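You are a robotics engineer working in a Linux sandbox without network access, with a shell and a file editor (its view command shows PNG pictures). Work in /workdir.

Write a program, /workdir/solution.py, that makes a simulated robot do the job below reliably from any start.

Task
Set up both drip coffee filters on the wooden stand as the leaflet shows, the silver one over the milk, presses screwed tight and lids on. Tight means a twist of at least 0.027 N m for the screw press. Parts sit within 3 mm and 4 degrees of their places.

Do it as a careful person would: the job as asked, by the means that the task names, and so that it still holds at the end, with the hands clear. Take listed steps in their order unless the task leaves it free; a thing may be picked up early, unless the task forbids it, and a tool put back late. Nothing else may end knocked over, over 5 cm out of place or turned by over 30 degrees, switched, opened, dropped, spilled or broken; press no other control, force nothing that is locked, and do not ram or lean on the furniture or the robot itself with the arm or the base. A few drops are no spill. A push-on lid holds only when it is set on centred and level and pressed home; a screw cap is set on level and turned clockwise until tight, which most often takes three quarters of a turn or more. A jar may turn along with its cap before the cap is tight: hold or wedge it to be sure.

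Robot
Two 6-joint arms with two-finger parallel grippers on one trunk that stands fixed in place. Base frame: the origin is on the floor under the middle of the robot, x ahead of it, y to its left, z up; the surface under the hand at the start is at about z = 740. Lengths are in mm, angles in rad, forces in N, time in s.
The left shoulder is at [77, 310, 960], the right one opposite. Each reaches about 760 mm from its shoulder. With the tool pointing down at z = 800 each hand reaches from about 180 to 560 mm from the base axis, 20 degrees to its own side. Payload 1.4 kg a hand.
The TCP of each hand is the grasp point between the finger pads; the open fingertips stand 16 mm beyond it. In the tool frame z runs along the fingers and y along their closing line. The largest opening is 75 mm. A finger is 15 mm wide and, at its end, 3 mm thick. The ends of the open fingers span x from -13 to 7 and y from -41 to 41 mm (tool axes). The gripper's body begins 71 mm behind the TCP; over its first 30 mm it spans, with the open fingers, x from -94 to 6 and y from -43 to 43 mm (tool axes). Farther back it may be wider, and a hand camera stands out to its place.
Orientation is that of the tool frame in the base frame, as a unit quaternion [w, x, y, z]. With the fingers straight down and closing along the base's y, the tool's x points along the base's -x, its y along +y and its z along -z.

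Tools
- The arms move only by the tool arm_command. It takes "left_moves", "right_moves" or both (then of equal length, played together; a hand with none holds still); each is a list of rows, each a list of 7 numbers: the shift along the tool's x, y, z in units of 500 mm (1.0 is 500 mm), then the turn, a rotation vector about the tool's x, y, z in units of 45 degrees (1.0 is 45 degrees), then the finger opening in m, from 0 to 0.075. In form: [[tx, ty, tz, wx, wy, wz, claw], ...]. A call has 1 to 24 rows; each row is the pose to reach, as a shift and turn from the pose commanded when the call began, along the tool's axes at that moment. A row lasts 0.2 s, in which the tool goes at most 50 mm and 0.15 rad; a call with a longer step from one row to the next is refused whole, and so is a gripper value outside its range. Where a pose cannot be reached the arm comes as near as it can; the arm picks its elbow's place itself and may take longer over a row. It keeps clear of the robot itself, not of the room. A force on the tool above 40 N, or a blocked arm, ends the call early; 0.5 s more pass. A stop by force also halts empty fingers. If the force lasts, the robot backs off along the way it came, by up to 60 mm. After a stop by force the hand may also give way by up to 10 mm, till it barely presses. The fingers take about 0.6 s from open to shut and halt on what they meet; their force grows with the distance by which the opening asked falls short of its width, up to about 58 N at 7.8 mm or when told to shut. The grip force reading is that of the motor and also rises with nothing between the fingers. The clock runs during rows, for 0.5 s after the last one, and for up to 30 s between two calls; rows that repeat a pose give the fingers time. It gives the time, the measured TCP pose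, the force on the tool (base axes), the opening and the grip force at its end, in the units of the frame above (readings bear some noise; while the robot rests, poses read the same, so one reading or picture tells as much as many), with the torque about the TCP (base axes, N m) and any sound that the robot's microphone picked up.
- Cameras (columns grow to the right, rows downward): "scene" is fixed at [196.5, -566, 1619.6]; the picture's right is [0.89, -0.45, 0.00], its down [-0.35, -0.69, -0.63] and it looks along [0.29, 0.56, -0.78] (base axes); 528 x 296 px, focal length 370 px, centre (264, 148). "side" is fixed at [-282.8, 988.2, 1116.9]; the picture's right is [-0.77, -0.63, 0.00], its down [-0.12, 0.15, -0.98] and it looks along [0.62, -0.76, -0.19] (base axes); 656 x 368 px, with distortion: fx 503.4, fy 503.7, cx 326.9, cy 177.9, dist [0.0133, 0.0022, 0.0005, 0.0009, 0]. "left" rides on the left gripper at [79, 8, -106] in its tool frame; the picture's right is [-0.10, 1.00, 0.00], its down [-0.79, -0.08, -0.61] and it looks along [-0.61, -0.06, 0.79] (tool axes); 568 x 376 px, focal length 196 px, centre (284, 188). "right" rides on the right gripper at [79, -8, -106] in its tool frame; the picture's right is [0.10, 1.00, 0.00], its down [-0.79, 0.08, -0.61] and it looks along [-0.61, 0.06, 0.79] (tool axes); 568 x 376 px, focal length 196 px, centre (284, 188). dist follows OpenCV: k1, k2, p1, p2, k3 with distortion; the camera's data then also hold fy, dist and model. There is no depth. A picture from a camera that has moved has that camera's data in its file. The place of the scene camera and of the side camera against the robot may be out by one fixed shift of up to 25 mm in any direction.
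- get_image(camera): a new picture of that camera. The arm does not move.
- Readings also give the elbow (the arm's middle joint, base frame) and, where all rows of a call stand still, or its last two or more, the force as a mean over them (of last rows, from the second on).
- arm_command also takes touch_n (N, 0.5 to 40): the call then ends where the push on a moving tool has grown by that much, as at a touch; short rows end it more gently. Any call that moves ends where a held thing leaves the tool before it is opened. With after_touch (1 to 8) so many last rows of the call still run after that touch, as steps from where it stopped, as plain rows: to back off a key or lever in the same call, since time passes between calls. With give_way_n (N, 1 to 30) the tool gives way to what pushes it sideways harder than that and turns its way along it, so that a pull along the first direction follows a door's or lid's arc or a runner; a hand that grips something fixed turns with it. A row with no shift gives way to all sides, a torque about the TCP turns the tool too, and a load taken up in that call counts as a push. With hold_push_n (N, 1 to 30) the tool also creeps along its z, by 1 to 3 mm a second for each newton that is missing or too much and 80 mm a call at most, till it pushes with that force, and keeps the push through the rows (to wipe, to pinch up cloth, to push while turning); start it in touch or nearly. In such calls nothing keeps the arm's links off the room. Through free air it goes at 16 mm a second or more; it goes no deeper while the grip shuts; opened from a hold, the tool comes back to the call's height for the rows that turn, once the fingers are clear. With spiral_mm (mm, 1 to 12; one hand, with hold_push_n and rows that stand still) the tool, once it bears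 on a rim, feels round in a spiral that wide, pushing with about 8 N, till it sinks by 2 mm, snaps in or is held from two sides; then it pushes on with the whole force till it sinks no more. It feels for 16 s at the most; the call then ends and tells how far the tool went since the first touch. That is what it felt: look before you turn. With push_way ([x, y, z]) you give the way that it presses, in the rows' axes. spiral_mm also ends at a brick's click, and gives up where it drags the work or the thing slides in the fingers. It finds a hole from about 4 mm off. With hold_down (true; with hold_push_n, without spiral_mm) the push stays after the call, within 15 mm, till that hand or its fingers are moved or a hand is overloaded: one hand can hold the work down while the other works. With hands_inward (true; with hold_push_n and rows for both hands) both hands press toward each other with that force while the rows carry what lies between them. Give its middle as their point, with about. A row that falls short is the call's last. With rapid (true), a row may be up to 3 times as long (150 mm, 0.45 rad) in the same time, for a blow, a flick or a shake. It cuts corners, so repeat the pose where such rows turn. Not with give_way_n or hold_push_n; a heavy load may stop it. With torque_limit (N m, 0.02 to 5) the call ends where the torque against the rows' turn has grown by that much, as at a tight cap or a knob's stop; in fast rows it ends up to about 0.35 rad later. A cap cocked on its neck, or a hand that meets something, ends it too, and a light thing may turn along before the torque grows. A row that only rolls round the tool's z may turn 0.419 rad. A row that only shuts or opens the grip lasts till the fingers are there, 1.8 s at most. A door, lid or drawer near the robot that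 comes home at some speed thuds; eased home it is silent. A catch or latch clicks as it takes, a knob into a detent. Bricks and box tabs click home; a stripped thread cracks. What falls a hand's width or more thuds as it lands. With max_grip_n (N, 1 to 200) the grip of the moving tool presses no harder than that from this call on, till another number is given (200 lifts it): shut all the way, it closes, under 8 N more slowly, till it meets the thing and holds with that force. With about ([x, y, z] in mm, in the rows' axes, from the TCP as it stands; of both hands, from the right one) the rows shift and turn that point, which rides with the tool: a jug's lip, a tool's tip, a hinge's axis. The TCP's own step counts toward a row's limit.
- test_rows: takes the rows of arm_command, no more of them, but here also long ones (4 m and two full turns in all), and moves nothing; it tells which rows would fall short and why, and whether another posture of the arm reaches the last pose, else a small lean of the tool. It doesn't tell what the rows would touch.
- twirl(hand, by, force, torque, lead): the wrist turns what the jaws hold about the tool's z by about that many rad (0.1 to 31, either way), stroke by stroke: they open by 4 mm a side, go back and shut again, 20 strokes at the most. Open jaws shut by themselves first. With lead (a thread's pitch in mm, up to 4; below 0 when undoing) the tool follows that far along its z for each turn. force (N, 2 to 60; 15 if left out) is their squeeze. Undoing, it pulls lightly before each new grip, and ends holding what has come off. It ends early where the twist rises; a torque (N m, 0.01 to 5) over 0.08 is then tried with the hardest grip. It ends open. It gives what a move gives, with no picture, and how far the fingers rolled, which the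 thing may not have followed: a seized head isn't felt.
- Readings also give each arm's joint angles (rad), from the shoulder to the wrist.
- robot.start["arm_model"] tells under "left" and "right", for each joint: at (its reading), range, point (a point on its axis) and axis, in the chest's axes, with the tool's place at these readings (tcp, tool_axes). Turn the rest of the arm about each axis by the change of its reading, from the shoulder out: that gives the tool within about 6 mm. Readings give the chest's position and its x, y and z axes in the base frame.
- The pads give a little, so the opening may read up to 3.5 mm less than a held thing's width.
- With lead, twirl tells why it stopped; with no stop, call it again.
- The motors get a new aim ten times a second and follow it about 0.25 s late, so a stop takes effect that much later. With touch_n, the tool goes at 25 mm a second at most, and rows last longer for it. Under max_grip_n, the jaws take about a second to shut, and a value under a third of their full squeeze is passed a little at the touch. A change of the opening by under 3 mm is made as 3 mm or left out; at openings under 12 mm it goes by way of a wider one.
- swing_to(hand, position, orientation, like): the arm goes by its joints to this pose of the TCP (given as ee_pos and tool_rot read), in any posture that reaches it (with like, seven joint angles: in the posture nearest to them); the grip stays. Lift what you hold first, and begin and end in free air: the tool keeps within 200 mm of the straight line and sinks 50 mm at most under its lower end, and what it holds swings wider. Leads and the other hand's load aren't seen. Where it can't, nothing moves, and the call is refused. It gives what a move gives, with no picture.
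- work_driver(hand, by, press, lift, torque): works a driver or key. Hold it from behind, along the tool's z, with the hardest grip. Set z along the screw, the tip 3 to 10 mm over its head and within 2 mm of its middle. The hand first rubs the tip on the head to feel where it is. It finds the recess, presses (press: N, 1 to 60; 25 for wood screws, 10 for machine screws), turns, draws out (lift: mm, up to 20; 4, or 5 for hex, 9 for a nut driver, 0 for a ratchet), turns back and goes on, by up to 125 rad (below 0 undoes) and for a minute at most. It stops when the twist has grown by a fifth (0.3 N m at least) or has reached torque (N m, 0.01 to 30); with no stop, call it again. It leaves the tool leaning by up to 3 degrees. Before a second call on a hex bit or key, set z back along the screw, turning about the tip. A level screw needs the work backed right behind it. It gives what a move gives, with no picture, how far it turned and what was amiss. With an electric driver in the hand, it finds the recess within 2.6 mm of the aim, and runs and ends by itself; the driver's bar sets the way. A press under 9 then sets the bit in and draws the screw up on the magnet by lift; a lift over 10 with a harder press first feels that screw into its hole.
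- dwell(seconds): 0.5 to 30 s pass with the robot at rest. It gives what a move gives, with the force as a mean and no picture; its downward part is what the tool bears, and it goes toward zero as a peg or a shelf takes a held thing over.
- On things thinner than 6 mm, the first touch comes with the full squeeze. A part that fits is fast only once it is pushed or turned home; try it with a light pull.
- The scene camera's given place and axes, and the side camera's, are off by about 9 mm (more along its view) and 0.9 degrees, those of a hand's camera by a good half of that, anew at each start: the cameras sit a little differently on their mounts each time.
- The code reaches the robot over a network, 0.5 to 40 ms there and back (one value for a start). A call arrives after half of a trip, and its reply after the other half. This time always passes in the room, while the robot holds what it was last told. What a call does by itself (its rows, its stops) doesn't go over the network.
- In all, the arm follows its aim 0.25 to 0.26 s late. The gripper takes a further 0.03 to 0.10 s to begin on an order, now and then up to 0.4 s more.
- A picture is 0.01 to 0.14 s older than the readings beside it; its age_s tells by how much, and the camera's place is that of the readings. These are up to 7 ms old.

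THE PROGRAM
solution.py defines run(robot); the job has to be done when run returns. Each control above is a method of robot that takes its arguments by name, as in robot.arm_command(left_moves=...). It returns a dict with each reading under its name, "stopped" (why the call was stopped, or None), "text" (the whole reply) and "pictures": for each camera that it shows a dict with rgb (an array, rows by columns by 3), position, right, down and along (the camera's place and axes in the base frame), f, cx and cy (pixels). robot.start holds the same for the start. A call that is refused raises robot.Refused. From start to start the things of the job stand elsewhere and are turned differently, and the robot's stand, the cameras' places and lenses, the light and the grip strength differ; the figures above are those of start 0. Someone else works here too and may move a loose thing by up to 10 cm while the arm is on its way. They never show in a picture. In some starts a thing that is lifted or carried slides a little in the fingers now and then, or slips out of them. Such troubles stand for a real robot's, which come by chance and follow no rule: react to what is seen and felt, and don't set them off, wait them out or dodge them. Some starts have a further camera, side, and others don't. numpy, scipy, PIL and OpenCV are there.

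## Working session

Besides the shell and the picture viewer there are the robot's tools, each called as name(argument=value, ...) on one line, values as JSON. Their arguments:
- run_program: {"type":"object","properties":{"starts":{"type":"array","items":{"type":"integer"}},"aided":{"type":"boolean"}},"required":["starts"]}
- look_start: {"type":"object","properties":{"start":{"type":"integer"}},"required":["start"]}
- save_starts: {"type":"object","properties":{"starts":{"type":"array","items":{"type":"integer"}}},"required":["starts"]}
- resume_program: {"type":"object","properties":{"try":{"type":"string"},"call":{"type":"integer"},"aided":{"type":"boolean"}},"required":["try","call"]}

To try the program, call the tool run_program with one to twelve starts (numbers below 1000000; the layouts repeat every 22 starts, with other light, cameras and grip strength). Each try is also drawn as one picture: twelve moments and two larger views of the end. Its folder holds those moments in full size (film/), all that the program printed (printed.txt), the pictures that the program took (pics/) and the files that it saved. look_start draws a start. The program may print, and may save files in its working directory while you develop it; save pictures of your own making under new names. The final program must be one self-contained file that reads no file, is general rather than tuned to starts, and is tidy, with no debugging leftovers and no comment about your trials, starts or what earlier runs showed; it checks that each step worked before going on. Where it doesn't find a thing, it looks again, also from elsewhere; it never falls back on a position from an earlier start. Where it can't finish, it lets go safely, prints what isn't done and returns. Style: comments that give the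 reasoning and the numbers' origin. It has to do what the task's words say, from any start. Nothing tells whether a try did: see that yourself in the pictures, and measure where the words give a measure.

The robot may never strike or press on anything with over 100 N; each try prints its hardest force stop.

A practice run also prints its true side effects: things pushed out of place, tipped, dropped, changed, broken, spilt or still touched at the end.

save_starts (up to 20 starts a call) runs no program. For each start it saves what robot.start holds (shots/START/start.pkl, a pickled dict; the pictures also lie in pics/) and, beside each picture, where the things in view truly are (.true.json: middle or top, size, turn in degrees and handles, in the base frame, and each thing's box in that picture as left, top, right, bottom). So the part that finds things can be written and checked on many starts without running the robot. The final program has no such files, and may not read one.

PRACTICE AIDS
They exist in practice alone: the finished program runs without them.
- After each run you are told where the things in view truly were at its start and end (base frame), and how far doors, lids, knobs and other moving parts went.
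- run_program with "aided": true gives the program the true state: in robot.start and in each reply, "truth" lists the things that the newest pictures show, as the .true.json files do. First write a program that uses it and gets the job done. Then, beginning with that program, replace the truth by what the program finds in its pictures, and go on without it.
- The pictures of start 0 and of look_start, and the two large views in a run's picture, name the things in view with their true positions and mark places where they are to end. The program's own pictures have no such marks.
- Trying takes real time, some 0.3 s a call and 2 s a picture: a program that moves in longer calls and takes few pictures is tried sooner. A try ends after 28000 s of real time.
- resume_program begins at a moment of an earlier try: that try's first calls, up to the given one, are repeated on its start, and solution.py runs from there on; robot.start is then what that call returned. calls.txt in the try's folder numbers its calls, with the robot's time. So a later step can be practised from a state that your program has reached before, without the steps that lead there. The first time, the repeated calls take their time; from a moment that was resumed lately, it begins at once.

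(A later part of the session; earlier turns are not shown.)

run_program(starts=[22,23,24,25,26,27,28,29,30,31], aided=true)

```text
start 22: the program ran to its end; ended at 1288 s after 778 calls; force stops 0; side effects: none; picture: runs/025_start22/film.png
truly, at the start (base frame, mm): wooden coffee stand middle [475.0, -27.0, 750.0], turned 171.0 degrees; glass of condensed milk middle [628.0, 272.0, 789.0], turned -165.0 degrees; silver filter saucer middle [542.0, -183.0, 756.0], turned 147.0 degrees; silver filter chamber middle [620.0, 400.0, 774.0], turned 61.0 degrees; silver filter lid middle [460.0, 390.0, 760.0], turned -117.0 degrees; empty coffee tumbler middle [649.0, -217.0, 789.0], turned -23.0 degrees; red filter saucer middle [490.0, 215.0, 756.0], turned -79.0 degrees; red filter chamber middle [571.0, -356.0, 774.0], turned 41.0 degrees; red filter lid middle [475.0, -347.0, 760.0], turned -55.0 degrees; screw press middle [666.0, 190.0, 764.0], turned -105.0 degrees; screw press middle [668.0, -314.0, 764.0], turned -29.0 degrees; drip filter board middle [572.0, -312.0, 744.0], turned -90.0 degrees; coffee glass board middle [552.0, 293.0, 744.0], turned -79.0 degrees
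truly, at the end (base frame, mm): wooden coffee stand middle [475.0, -27.0, 750.0], turned 171.0 degrees; glass of condensed milk middle [417.0, -18.0, 792.0], turned 152.0 degrees; silver filter saucer middle [418.0, -19.0, 835.0], turned 174.0 degrees; silver filter chamber middle [419.0, -20.0, 861.0], turned 3.0 degrees; silver filter lid middle [420.0, -21.0, 894.0], turned -173.0 degrees; empty coffee tumbler middle [534.0, -37.0, 792.0], turned -4.0 degrees; red filter saucer middle [535.0, -36.0, 835.0], turned -101.0 degrees; red filter chamber middle [535.0, -36.0, 861.0], turned 69.0 degrees; red filter lid middle [535.0, -36.0, 894.0], turned -19.0 degrees; screw press middle [419.0, -20.0, 868.0], turned -144.0 degrees; screw press middle [535.0, -36.0, 868.0], turned -3.0 degrees; drip filter board middle [572.0, -312.0, 744.0], turned -90.0 degrees; coffee glass board middle [552.0, 293.0, 744.0], turned -79.0 degrees
Setback: the right arm was stopped: stopped in row 1 (right hand): the held thing left the tool; the commanded pose is now the measured one.
Both filters are set up.

start 23: the program ran to its end; ended at 1135 s after 670 calls; force stops 0; side effects: none; picture: runs/025_start23/film.png
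truly, at the start (base frame, mm): wooden coffee stand middle [457.0, 56.0, 750.0], turned 55.0 degrees; glass of condensed milk middle [665.0, 315.0, 789.0], turned -163.0 degrees; silver filter saucer middle [439.0, -211.0, 754.0], turned -140.0 degrees; silver filter chamber middle [622.0, 427.0, 774.0], turned -179.0 degrees; silver filter lid middle [540.0, 275.0, 760.0], turned -120.0 degrees; empty coffee tumbler middle [649.0, -263.0, 789.0], turned -65.0 degrees; red filter saucer middle [439.0, 311.0, 754.0], turned 10.0 degrees; red filter chamber middle [565.0, -172.0, 774.0], turned 42.0 degrees; red filter lid middle [481.0, -345.0, 760.0], turned 149.0 degrees; screw press middle [491.0, 439.0, 764.0], turned -171.0 degrees; screw press middle [649.0, -174.0, 764.0], turned 69.0 degrees; blue washing trug middle [585.0, -517.0, 782.0], turned 180.0 degrees; yellow t-shirt middle [594.0, -520.0, 777.0], its own corners (two of the hem, then the upper outer ends) [[590.0, -441.0, 746.0], [598.0, -513.0, 746.0], [496.0, -569.0, 746.0], [671.0, -465.0, 746.0]], the middle of its top edge [571.0, -604.0, 750.0], 21% lying open; coffee glass board middle [572.0, 350.0, 744.0], turned -90.0 degrees; drip filter board middle [572.0, -262.0, 744.0], turned -90.0 degrees
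truly, at the end (base frame, mm): wooden coffee stand middle [457.0, 56.0, 750.0], turned 55.0 degrees; glass of condensed milk middle [492.0, 104.0, 792.0], turned 169.0 degrees; silver filter saucer middle [492.0, 103.0, 835.0], turned -101.0 degrees; silver filter chamber middle [493.0, 103.0, 861.0], turned 130.0 degrees; silver filter lid middle [494.0, 102.0, 894.0], turned -141.0 degrees; empty coffee tumbler middle [424.0, 6.0, 792.0], turned -30.0 degrees; red filter saucer middle [425.0, 4.0, 835.0], turned -76.0 degrees; red filter chamber middle [426.0, 3.0, 861.0], turned 0.0 degrees; red filter lid middle [426.0, 4.0, 894.0], turned -164.0 degrees; screw press middle [493.0, 103.0, 868.0], turned 137.0 degrees; screw press middle [426.0, 3.0, 868.0], turned 26.0 degrees; blue washing trug middle [585.0, -517.0, 782.0], turned 180.0 degrees; yellow t-shirt middle [594.0, -520.0, 777.0], its own corners (two of the hem, then the upper outer ends) [[590.0, -441.0, 746.0], [598.0, -513.0, 746.0], [496.0, -569.0, 746.0], [671.0, -465.0, 746.0]], the middle of its top edge [571.0, -604.0, 750.0], 21% lying open; coffee glass board middle [572.0, 350.0, 744.0], turned -90.0 degrees; drip filter board middle [572.0, -262.0, 744.0], turned -90.0 degrees
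Both filters are set up.

start 24: the program ran to its end; ended at 1552 s after 1050 calls; force stops 0; side effects: none; picture: runs/025_start24/film.png
truly, at the start (base frame, mm): wooden coffee stand middle [549.0, -19.0, 750.0], turned -176.0 degrees; glass of condensed milk middle [647.0, 200.0, 789.0], turned -143.0 degrees; silver filter saucer middle [532.0, -172.0, 754.0], turned -101.0 degrees; silver filter chamber middle [642.0, 442.0, 771.0], turned 109.0 degrees; silver filter lid middle [520.0, 438.0, 759.0], turned 155.0 degrees; empty coffee tumbler middle [628.0, -211.0, 789.0], turned 164.0 degrees; red filter saucer middle [461.0, 299.0, 756.0], turned 58.0 degrees; red filter chamber middle [638.0, -407.0, 774.0], turned -180.0 degrees; red filter lid middle [501.0, -363.0, 760.0], turned 164.0 degrees; screw press middle [488.0, 199.0, 764.0], turned -9.0 degrees; screw press middle [572.0, -312.0, 764.0], turned -90.0 degrees; yellow t-shirt middle [594.0, -570.0, 777.0], its own corners (two of the hem, then the upper outer ends) [[590.0, -491.0, 746.0], [598.0, -563.0, 746.0], [496.0, -619.0, 746.0], [671.0, -516.0, 746.0]], the middle of its top edge [571.0, -654.0, 750.0], 21% lying open; blue washing trug middle [585.0, -567.0, 782.0], turned 180.0 degrees; coffee glass board middle [579.0, 299.0, 744.0], turned -91.0 degrees; drip filter board middle [572.0, -312.0, 744.0], turned -90.0 degrees
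truly, at the end (base frame, mm): wooden coffee stand middle [549.0, -18.0, 750.0], turned -176.0 degrees; glass of condensed milk middle [608.0, -14.0, 792.0], turned 165.0 degrees; silver filter saucer middle [607.0, -15.0, 835.0], turned -95.0 degrees; silver filter chamber middle [606.0, -16.0, 861.0], turned 51.0 degrees; silver filter lid middle [607.0, -16.0, 894.0], turned 98.0 degrees; empty coffee tumbler middle [488.0, -23.0, 792.0], turned -173.0 degrees; red filter saucer middle [488.0, -22.0, 835.0], turned 27.0 degrees; red filter chamber middle [488.0, -22.0, 861.0], turned -85.0 degrees; red filter lid middle [489.0, -21.0, 894.0], turned -154.0 degrees; screw press middle [606.0, -16.0, 868.0], turned -35.0 degrees; screw press middle [488.0, -22.0, 868.0], turned -57.0 degrees; yellow t-shirt middle [594.0, -570.0, 777.0], its own corners (two of the hem, then the upper outer ends) [[590.0, -491.0, 746.0], [598.0, -563.0, 746.0], [496.0, -619.0, 746.0], [671.0, -516.0, 746.0]], the middle of its top edge [571.0, -654.0, 750.0], 21% lying open; blue washing trug middle [585.0, -567.0, 782.0], turned 180.0 degrees; coffee glass board middle [579.0, 299.0, 744.0], turned -91.0 degrees; drip filter board middle [572.0, -312.0, 744.0], turned -90.0 degrees
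Setback: the silver filter's glass didn't go into its seat.
Setback: the red filter's press isn't where it was.
Both filters are set up.

start 25: the program ran to its end; ended at 1126 s after 674 calls; force stops 0; side effects: none; picture: runs/025_start25/film.png
truly, at the start (base frame, mm): wooden coffee stand middle [489.0, 55.0, 750.0], turned -167.0 degrees; glass of condensed milk middle [665.0, 300.0, 789.0], turned -163.0 degrees; silver filter saucer middle [522.0, -145.0, 756.0], turned -18.0 degrees; silver filter chamber middle [599.0, 476.0, 772.0], turned -127.0 degrees; silver filter lid middle [448.0, 462.0, 759.0], turned 69.0 degrees; empty coffee tumbler middle [710.0, -179.0, 787.0], turned -104.0 degrees; red filter saucer middle [453.0, 335.0, 756.0], turned 148.0 degrees; red filter chamber middle [666.0, -342.0, 774.0], turned 90.0 degrees; red filter lid middle [560.0, -257.0, 760.0], turned -118.0 degrees; screw press middle [655.0, 385.0, 764.0], turned -78.0 degrees; screw press middle [647.0, -261.0, 764.0], turned -100.0 degrees; yellow t-shirt middle [594.0, -520.0, 777.0], its own corners (two of the hem, then the upper outer ends) [[590.0, -441.0, 746.0], [598.0, -513.0, 746.0], [496.0, -569.0, 746.0], [671.0, -466.0, 746.0]], the middle of its top edge [571.0, -604.0, 750.0], 21% lying open; blue washing trug middle [585.0, -517.0, 782.0], turned 180.0 degrees; coffee glass board middle [561.0, 337.0, 744.0], turned -93.0 degrees; drip filter board middle [572.0, -262.0, 744.0], turned -90.0 degrees
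truly, at the end (base frame, mm): wooden coffee stand middle [489.0, 55.0, 750.0], turned -167.0 degrees; glass of condensed milk middle [549.0, 68.0, 792.0], turned 169.0 degrees; silver filter saucer middle [549.0, 67.0, 835.0], turned -5.0 degrees; silver filter chamber middle [550.0, 66.0, 861.0], turned -179.0 degrees; silver filter lid middle [551.0, 65.0, 894.0], turned 23.0 degrees; empty coffee tumbler middle [430.0, 40.0, 792.0], turned -56.0 degrees; red filter saucer middle [432.0, 40.0, 835.0], turned 101.0 degrees; red filter chamber middle [433.0, 39.0, 861.0], turned 139.0 degrees; red filter lid middle [433.0, 40.0, 894.0], turned -80.0 degrees; screw press middle [550.0, 66.0, 868.0], turned -122.0 degrees; screw press middle [433.0, 39.0, 868.0], turned -80.0 degrees; yellow t-shirt middle [594.0, -520.0, 777.0], its own corners (two of the hem, then the upper outer ends) [[590.0, -441.0, 746.0], [598.0, -513.0, 746.0], [496.0, -569.0, 746.0], [671.0, -466.0, 746.0]], the middle of its top edge [571.0, -604.0, 750.0], 21% lying open; blue washing trug middle [585.0, -517.0, 782.0], turned 180.0 degrees; coffee glass board middle [561.0, 337.0, 744.0], turned -93.0 degrees; drip filter board middle [572.0, -262.0, 744.0], turned -90.0 degrees
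Both filters are set up.

start 26: the program ran to its end; ended at 213 s after 144 calls; force stops 0; side effects: none; picture: runs/025_start26/film.png
truly, at the start (base frame, mm): wooden coffee stand middle [558.0, -4.0, 750.0], turned 56.0 degrees; glass of condensed milk middle [576.0, 218.0, 789.0], turned 36.0 degrees; silver filter saucer middle [497.0, -247.0, 756.0], turned -90.0 degrees; silver filter chamber middle [647.0, 398.0, 774.0], turned -90.0 degrees; silver filter lid middle [454.0, 416.0, 760.0], turned -38.0 degrees; empty coffee tumbler middle [714.0, -213.0, 786.0], turned 147.0 degrees; red filter saucer middle [440.0, 213.0, 756.0], turned -112.0 degrees; red filter chamber middle [707.0, -378.0, 772.0], turned -117.0 degrees; red filter lid middle [453.0, -356.0, 760.0], turned 67.0 degrees; screw press middle [442.0, 298.0, 764.0], turned 97.0 degrees; screw press middle [561.0, -397.0, 764.0], turned 91.0 degrees; coffee glass board middle [558.0, 303.0, 744.0], turned -94.0 degrees; drip filter board middle [572.0, -312.0, 744.0], turned -90.0 degrees
truly, at the end (base frame, mm): wooden coffee stand middle [558.0, -4.0, 750.0], turned 56.0 degrees; glass of condensed milk middle [592.0, 46.0, 792.0], turned 19.0 degrees; silver filter saucer middle [593.0, 47.0, 835.0], turned -64.0 degrees; silver filter chamber middle [647.0, 398.0, 774.0], turned -90.0 degrees; silver filter lid middle [454.0, 416.0, 760.0], turned -38.0 degrees; empty coffee tumbler middle [523.0, -54.0, 792.0], turned 169.0 degrees; red filter saucer middle [440.0, 213.0, 756.0], turned -112.0 degrees; red filter chamber middle [707.0, -378.0, 772.0], turned -117.0 degrees; red filter lid middle [453.0, -356.0, 760.0], turned 67.0 degrees; screw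 press middle [442.0, 298.0, 764.0], turned 97.0 degrees; screw press middle [561.0, -397.0, 764.0], turned 91.0 degrees; coffee glass board middle [558.0, 303.0, 744.0], turned -94.0 degrees
Setback: the right arm has no way to [ 323. -226. 1013.].
Setback: the right arm has no way to [ 323. -226. 1013.].
Setback: the right arm has no way to [ 323. -226. 1013.].
Setback: the right arm has no way to [ 323. -226. 1013.].
Setback: the right arm has no way to [ 323. -226. 1013.].
Setback: the right arm has no way to [ 323. -226. 1013.].
Setback: the right arm has no way to [ 323. -226. 1013.].
Setback: the right arm has no way to [ 323. -226. 1013.].
Setback: the right arm has no way to [ 323. -226. 1013.].
While clearing the hands: the right arm can't reach [ 450.  -48. 1193.].
While clearing the hands: the right arm can't reach [ 450.  -48. 1193.].
While clearing the hands: the right arm can't reach [ 450.  -48. 1193.].
Not done: the red filter's saucer isn't in its place.
Not done: the silver filter's chamber isn't in its place.
Not done: the red filter's chamber isn't in its place.
Not done: the silver filter's press isn't in its place.
Not done: the red filter's press isn't in its place.
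Not done: the silver filter's lid isn't in its place.
Not done: the red filter's lid isn't in its place.

start 27: the program ran to its end; ended at 1061 s after 654 calls; force stops 0; side effects: none; picture: runs/025_start27/film.png
truly, at the start (base frame, mm): wooden coffee stand middle [462.0, -34.0, 750.0], turned 81.0 degrees; glass of condensed milk middle [575.0, 159.0, 789.0], turned -89.0 degrees; silver filter saucer middle [507.0, -247.0, 756.0], turned -112.0 degrees; silver filter chamber middle [458.0, 359.0, 774.0], turned -105.0 degrees; silver filter lid middle [548.0, 389.0, 760.0], turned -18.0 degrees; empty coffee tumbler middle [685.0, -258.0, 789.0], turned 84.0 degrees; red filter saucer middle [445.0, 237.0, 756.0], turned -163.0 degrees; red filter chamber middle [571.0, -364.0, 774.0], turned -164.0 degrees; red filter lid middle [487.0, -412.0, 760.0], turned -92.0 degrees; screw press middle [636.0, 225.0, 764.0], turned 166.0 degrees; screw press middle [676.0, -355.0, 764.0], turned -96.0 degrees; coffee glass board middle [541.0, 270.0, 744.0], turned -97.0 degrees; blue washing trug middle [585.0, -617.0, 782.0], turned 180.0 degrees; yellow t-shirt middle [594.0, -620.0, 777.0], its own corners (two of the hem, then the upper outer ends) [[590.0, -541.0, 746.0], [598.0, -613.0, 746.0], [496.0, -669.0, 746.0], [671.0, -566.0, 746.0]], the middle of its top edge [571.0, -704.0, 750.0], 21% lying open; drip filter board middle [565.0, -345.0, 744.0], turned -92.0 degrees
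truly, at the end (base frame, mm): wooden coffee stand middle [462.0, -34.0, 750.0], turned 81.0 degrees; glass of condensed milk middle [472.0, 26.0, 792.0], turned -109.0 degrees; silver filter saucer middle [473.0, 25.0, 835.0], turned -86.0 degrees; silver filter chamber middle [475.0, 25.0, 861.0], turned -158.0 degrees; silver filter lid middle [474.0, 26.0, 894.0], turned -60.0 degrees; empty coffee tumbler middle [453.0, -92.0, 792.0], turned 105.0 degrees; red filter saucer middle [454.0, -91.0, 835.0], turned 158.0 degrees; red filter chamber middle [453.0, -91.0, 861.0], turned -144.0 degrees; red filter lid middle [454.0, -90.0, 894.0], turned -52.0 degrees; screw press middle [475.0, 25.0, 868.0], turned 127.0 degrees; screw press middle [453.0, -91.0, 868.0], turned -77.0 degrees; coffee glass board middle [541.0, 270.0, 744.0], turned -97.0 degrees; drip filter board middle [565.0, -345.0, 744.0], turned -92.0 degrees; blue washing trug middle [585.0, -617.0, 782.0], turned 180.0 degrees; yellow t-shirt middle [594.0, -620.0, 777.0], its own corners (two of the hem, then the upper outer ends) [[590.0, -541.0, 746.0], [598.0, -613.0, 746.0], [496.0, -669.0, 746.0], [671.0, -566.0, 746.0]], the middle of its top edge [571.0, -704.0, 750.0], 21% lying open
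Both filters are set up.

start 28: the program ran to its end; ended at 1081 s after 657 calls; force stops 0; side effects: none; picture: runs/025_start28/film.png
truly, at the start (base frame, mm): wooden coffee stand middle [508.0, 31.0, 750.0], turned 89.0 degrees; glass of condensed milk middle [672.0, 309.0, 789.0], turned 43.0 degrees; silver filter saucer middle [472.0, -151.0, 756.0], turned -169.0 degrees; silver filter chamber middle [479.0, 389.0, 774.0], turned 93.0 degrees; silver filter lid middle [494.0, 473.0, 760.0], turned 69.0 degrees; empty coffee tumbler middle [581.0, -220.0, 789.0], turned -118.0 degrees; red filter saucer middle [479.0, 291.0, 756.0], turned 6.0 degrees; red filter chamber middle [665.0, -294.0, 774.0], turned -19.0 degrees; red filter lid middle [442.0, -293.0, 760.0], turned 3.0 degrees; screw press middle [574.0, 400.0, 764.0], turned 97.0 degrees; screw press middle [543.0, -345.0, 764.0], turned 140.0 degrees; blue washing trug middle [585.0, -517.0, 782.0], turned 180.0 degrees; yellow t-shirt middle [594.0, -520.0, 777.0], its own corners (two of the hem, then the upper outer ends) [[590.0, -441.0, 746.0], [598.0, -513.0, 746.0], [496.0, -569.0, 746.0], [671.0, -466.0, 746.0]], the middle of its top edge [571.0, -604.0, 750.0], 21% lying open; coffee glass board middle [572.0, 350.0, 744.0], turned -90.0 degrees; drip filter board middle [557.0, -257.0, 744.0], turned -91.0 degrees
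truly, at the end (base frame, mm): wooden coffee stand middle [508.0, 31.0, 750.0], turned 89.0 degrees; glass of condensed milk middle [510.0, 91.0, 792.0], turned 17.0 degrees; silver filter saucer middle [511.0, 89.0, 835.0], turned -163.0 degrees; silver filter chamber middle [512.0, 89.0, 861.0], turned 40.0 degrees; silver filter lid middle [514.0, 89.0, 894.0], turned 22.0 degrees; empty coffee tumbler middle [506.0, -29.0, 792.0], turned -97.0 degrees; red filter saucer middle [505.0, -30.0, 835.0], turned -30.0 degrees; red filter chamber middle [505.0, -31.0, 861.0], turned 4.0 degrees; red filter lid middle [506.0, -31.0, 894.0], turned 33.0 degrees; screw press middle [512.0, 89.0, 868.0], turned 45.0 degrees; screw press middle [505.0, -31.0, 868.0], turned 169.0 degrees; yellow t-shirt middle [594.0, -520.0, 777.0], its own corners (two of the hem, then the upper outer ends) [[590.0, -441.0, 746.0], [598.0, -513.0, 746.0], [496.0, -569.0, 746.0], [671.0, -466.0, 746.0]], the middle of its top edge [571.0, -604.0, 750.0], 21% lying open; blue washing trug middle [585.0, -517.0, 782.0], turned 180.0 degrees; coffee glass board middle [572.0, 350.0, 744.0], turned -90.0 degrees; drip filter board middle [557.0, -257.0, 744.0], turned -91.0 degrees
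Both filters are set up.

start 29: the program ran to its end; ended at 1144 s after 681 calls; force stops 0; side effects: none; picture: runs/025_start29/film.png
truly, at the start (base frame, mm): wooden coffee stand middle [462.0, 29.0, 750.0], turned 15.0 degrees; glass of condensed milk middle [653.0, 175.0, 789.0], turned -87.0 degrees; silver filter saucer middle [509.0, -185.0, 756.0], turned 128.0 degrees; silver filter chamber middle [554.0, 179.0, 774.0], turned -179.0 degrees; silver filter lid middle [530.0, 346.0, 760.0], turned 24.0 degrees; empty coffee tumbler middle [622.0, -223.0, 789.0], turned -173.0 degrees; red filter saucer middle [457.0, 221.0, 756.0], turned 67.0 degrees; red filter chamber middle [653.0, -335.0, 774.0], turned -60.0 degrees; red filter lid middle [513.0, -401.0, 760.0], turned 84.0 degrees; screw press middle [440.0, 410.0, 763.0], turned 47.0 degrees; screw press middle [504.0, -310.0, 764.0], turned -48.0 degrees; coffee glass board middle [560.0, 272.0, 744.0], turned -90.0 degrees; yellow t-shirt middle [594.0, -570.0, 777.0], its own corners (two of the hem, then the upper outer ends) [[590.0, -491.0, 746.0], [598.0, -563.0, 746.0], [496.0, -619.0, 746.0], [671.0, -516.0, 746.0]], the middle of its top edge [571.0, -654.0, 750.0], 21% lying open; blue washing trug middle [585.0, -567.0, 782.0], turned 180.0 degrees; drip filter board middle [572.0, -312.0, 744.0], turned -90.0 degrees
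truly, at the end (base frame, mm): wooden coffee stand middle [462.0, 29.0, 750.0], turned 15.0 degrees; glass of condensed milk middle [521.0, 46.0, 792.0], turned -106.0 degrees; silver filter saucer middle [520.0, 46.0, 835.0], turned 154.0 degrees; silver filter chamber middle [519.0, 46.0, 861.0], turned 152.0 degrees; silver filter lid middle [519.0, 46.0, 894.0], turned -12.0 degrees; empty coffee tumbler middle [405.0, 13.0, 792.0], turned -149.0 degrees; red filter saucer middle [405.0, 14.0, 835.0], turned 32.0 degrees; red filter chamber middle [406.0, 15.0, 861.0], turned -33.0 degrees; red filter lid middle [405.0, 16.0, 894.0], turned 140.0 degrees; screw press middle [519.0, 46.0, 868.0], turned -7.0 degrees; screw press middle [406.0, 15.0, 868.0], turned -16.0 degrees; coffee glass board middle [560.0, 272.0, 744.0], turned -90.0 degrees; yellow t-shirt middle [594.0, -570.0, 777.0], its own corners (two of the hem, then the upper outer ends) [[590.0, -491.0, 746.0], [598.0, -563.0, 746.0], [496.0, -619.0, 746.0], [671.0, -516.0, 746.0]], the middle of its top edge [571.0, -654.0, 750.0], 21% lying open; blue washing trug middle [585.0, -567.0, 782.0], turned 180.0 degrees; drip filter board middle [572.0, -312.0, 744.0], turned -90.0 degrees
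Both filters are set up.

start 30: the program ran to its end; ended at 39 s after 31 calls; force stops 0; side effects: none; picture: runs/025_start30/film.png
truly, at the start (base frame, mm): wooden coffee stand middle [462.0, 62.0, 750.0], turned -89.0 degrees; glass of condensed milk middle [615.0, 256.0, 789.0], turned -66.0 degrees; silver filter saucer middle [449.0, -180.0, 756.0], turned 25.0 degrees; silver filter chamber middle [598.0, 429.0, 774.0], turned 24.0 degrees; silver filter lid middle [492.0, 489.0, 758.0], turned -92.0 degrees; empty coffee tumbler middle [690.0, -227.0, 789.0], turned -45.0 degrees; red filter saucer middle [461.0, 301.0, 756.0], turned -78.0 degrees; red filter chamber middle [638.0, -310.0, 774.0], turned 81.0 degrees; red filter lid middle [553.0, -189.0, 760.0], turned 113.0 degrees; screw press middle [690.0, 427.0, 764.0], turned 84.0 degrees; screw press middle [530.0, -323.0, 764.0], turned 57.0 degrees; blue washing trug middle [585.0, -517.0, 782.0], turned 180.0 degrees; yellow t-shirt middle [594.0, -520.0, 777.0], its own corners (two of the hem, then the upper outer ends) [[590.0, -441.0, 746.0], [598.0, -513.0, 746.0], [496.0, -569.0, 746.0], [671.0, -465.0, 746.0]], the middle of its top edge [571.0, -604.0, 750.0], 21% lying open; drip filter board middle [572.0, -262.0, 744.0], turned -90.0 degrees; coffee glass board middle [572.0, 350.0, 744.0], turned -90.0 degrees
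truly, at the end (base frame, mm): wooden coffee stand middle [462.0, 62.0, 750.0], turned -89.0 degrees; glass of condensed milk middle [615.0, 256.0, 789.0], turned -66.0 degrees; silver filter saucer middle [449.0, -180.0, 756.0], turned 25.0 degrees; silver filter chamber middle [598.0, 429.0, 774.0], turned 24.0 degrees; silver filter lid middle [492.0, 489.0, 758.0], turned -92.0 degrees; empty coffee tumbler middle [690.0, -227.0, 789.0], turned -45.0 degrees; red filter saucer middle [461.0, 301.0, 756.0], turned -78.0 degrees; red filter chamber middle [638.0, -310.0, 774.0], turned 81.0 degrees; red filter lid middle [553.0, -189.0, 760.0], turned 113.0 degrees; screw press middle [690.0, 427.0, 764.0], turned 84.0 degrees; screw press middle [530.0, -323.0, 764.0], turned 57.0 degrees; blue washing trug middle [585.0, -517.0, 782.0], turned 180.0 degrees; yellow t-shirt middle [594.0, -520.0, 777.0], its own corners (two of the hem, then the upper outer ends) [[590.0, -441.0, 746.0], [598.0, -513.0, 746.0], [496.0, -569.0, 746.0], [671.0, -465.0, 746.0]], the middle of its top edge [571.0, -604.0, 750.0], 21% lying open; coffee glass board middle [572.0, 350.0, 744.0], turned -90.0 degrees; drip filter board middle [572.0, -262.0, 744.0], turned -90.0 degrees
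Setback: the left arm can't reach [ 250.  472. 1022.].
Setback: the left arm has no way to [ 250.  472. 1022.].
Setback: the left arm has no way to [ 250.  472. 1022.].
Setback: the left arm has no way to [ 250.  472. 1022.].
Setback: the left arm has no way to [ 250.  472. 1022.].
Setback: the left arm has no way to [ 250.  472. 1022.].
Setback: the left arm has no way to [ 250.  472. 1022.].
Setback: the left arm has no way to [ 250.  472. 1022.].
Setback: the left arm has no way to [ 250.  472. 1022.].
While clearing the hands: the left arm has no way to [ 250.  472. 1022.].
While clearing the hands: the left arm has no way to [ 250.  472. 1022.].
While clearing the hands: the left arm has no way to [ 250.  472. 1022.].
Not done: the silver filter's glass isn't in its place.
Not done: the red filter's glass isn't in its place.
Not done: the silver filter's saucer isn't in its place.
Not done: the red filter's saucer isn't in its place.
Not done: the silver filter's chamber isn't in its place.
Not done: the red filter's chamber isn't in its place.
Not done: the silver filter's press isn't in its place.
Not done: the red filter's press isn't in its place.
Not done: the silver filter's lid isn't in its place.
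Not done: the red filter's lid isn't in its place.

start 31: the program ran to its end; ended at 1231 s after 760 calls; force stops 0; side effects: none; picture: runs/025_start31/film.png
truly, at the start (base frame, mm): wooden coffee stand middle [488.0, 7.0, 750.0], turned 168.0 degrees; glass of condensed milk middle [651.0, 180.0, 789.0], turned 138.0 degrees; silver filter saucer middle [468.0, -173.0, 756.0], turned 50.0 degrees; silver filter chamber middle [665.0, 295.0, 774.0], turned 165.0 degrees; silver filter lid middle [500.0, 358.0, 760.0], turned -57.0 degrees; empty coffee tumbler middle [558.0, -366.0, 789.0], turned -112.0 degrees; red filter saucer middle [478.0, 224.0, 756.0], turned -48.0 degrees; red filter chamber middle [676.0, -361.0, 774.0], turned 132.0 degrees; red filter lid middle [452.0, -327.0, 760.0], turned 87.0 degrees; screw press middle [615.0, 389.0, 764.0], turned -154.0 degrees; screw press middle [582.0, -281.0, 764.0], turned 180.0 degrees; blue washing trug middle [585.0, -567.0, 782.0], turned 180.0 degrees; yellow t-shirt middle [594.0, -570.0, 777.0], its own corners (two of the hem, then the upper outer ends) [[590.0, -491.0, 746.0], [598.0, -563.0, 746.0], [496.0, -619.0, 746.0], [671.0, -516.0, 746.0]], the middle of its top edge [571.0, -654.0, 750.0], 21% lying open; drip filter board middle [560.0, -282.0, 744.0], turned -89.0 degrees; coffee glass board middle [569.0, 277.0, 744.0], turned -87.0 degrees
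truly, at the end (base frame, mm): wooden coffee stand middle [488.0, 7.0, 750.0], turned 168.0 degrees; glass of condensed milk middle [431.0, 18.0, 792.0], turned 111.0 degrees; silver filter saucer middle [429.0, 19.0, 835.0], turned 75.0 degrees; silver filter chamber middle [428.0, 19.0, 861.0], turned 125.0 degrees; silver filter lid middle [429.0, 19.0, 894.0], turned -101.0 degrees; empty coffee tumbler middle [546.0, -6.0, 792.0], turned -75.0 degrees; red filter saucer middle [545.0, -6.0, 835.0], turned -97.0 degrees; red filter chamber middle [546.0, -6.0, 861.0], turned 146.0 degrees; red filter lid middle [547.0, -5.0, 894.0], turned 123.0 degrees; screw press middle [428.0, 19.0, 868.0], turned 158.0 degrees; screw press middle [546.0, -6.0, 868.0], turned -175.0 degrees; blue washing trug middle [585.0, -567.0, 782.0], turned 180.0 degrees; yellow t-shirt middle [594.0, -570.0, 777.0], its own corners (two of the hem, then the upper outer ends) [[590.0, -491.0, 746.0], [598.0, -563.0, 746.0], [496.0, -619.0, 746.0], [671.0, -516.0, 746.0]], the middle of its top edge [571.0, -654.0, 750.0], 21% lying open; drip filter board middle [560.0, -282.0, 744.0], turned -89.0 degrees; coffee glass board middle [569.0, 277.0, 744.0], turned -87.0 degrees
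Setback: the red filter's press isn't to be seen in its chamber.
Both filters are set up.
```

```bash
cd /workdir && wc -l src/*.py && ls runs | tail -30
```

```text
   93 src/a_geometry.py
  255 src/b_things.py
  253 src/c_vision.py
  136 src/d_arm.py
  154 src/e_finding.py
  123 src/f_planning.py
  513 src/g_job.py
 1527 total
016_start8
016_start9
017_start0
018_start12
018_start13
018_start14
019_start1
019_start12
019_start13
019_start14
020_start13
020_start2
020_start3
021_start13
022_start13
023_start13
024_start0
024_start13
024_start2
024_start3
025_start22
025_start23
025_start24
025_start25
025_start26
025_start27
025_start28
025_start29
025_start30
025_start31
```

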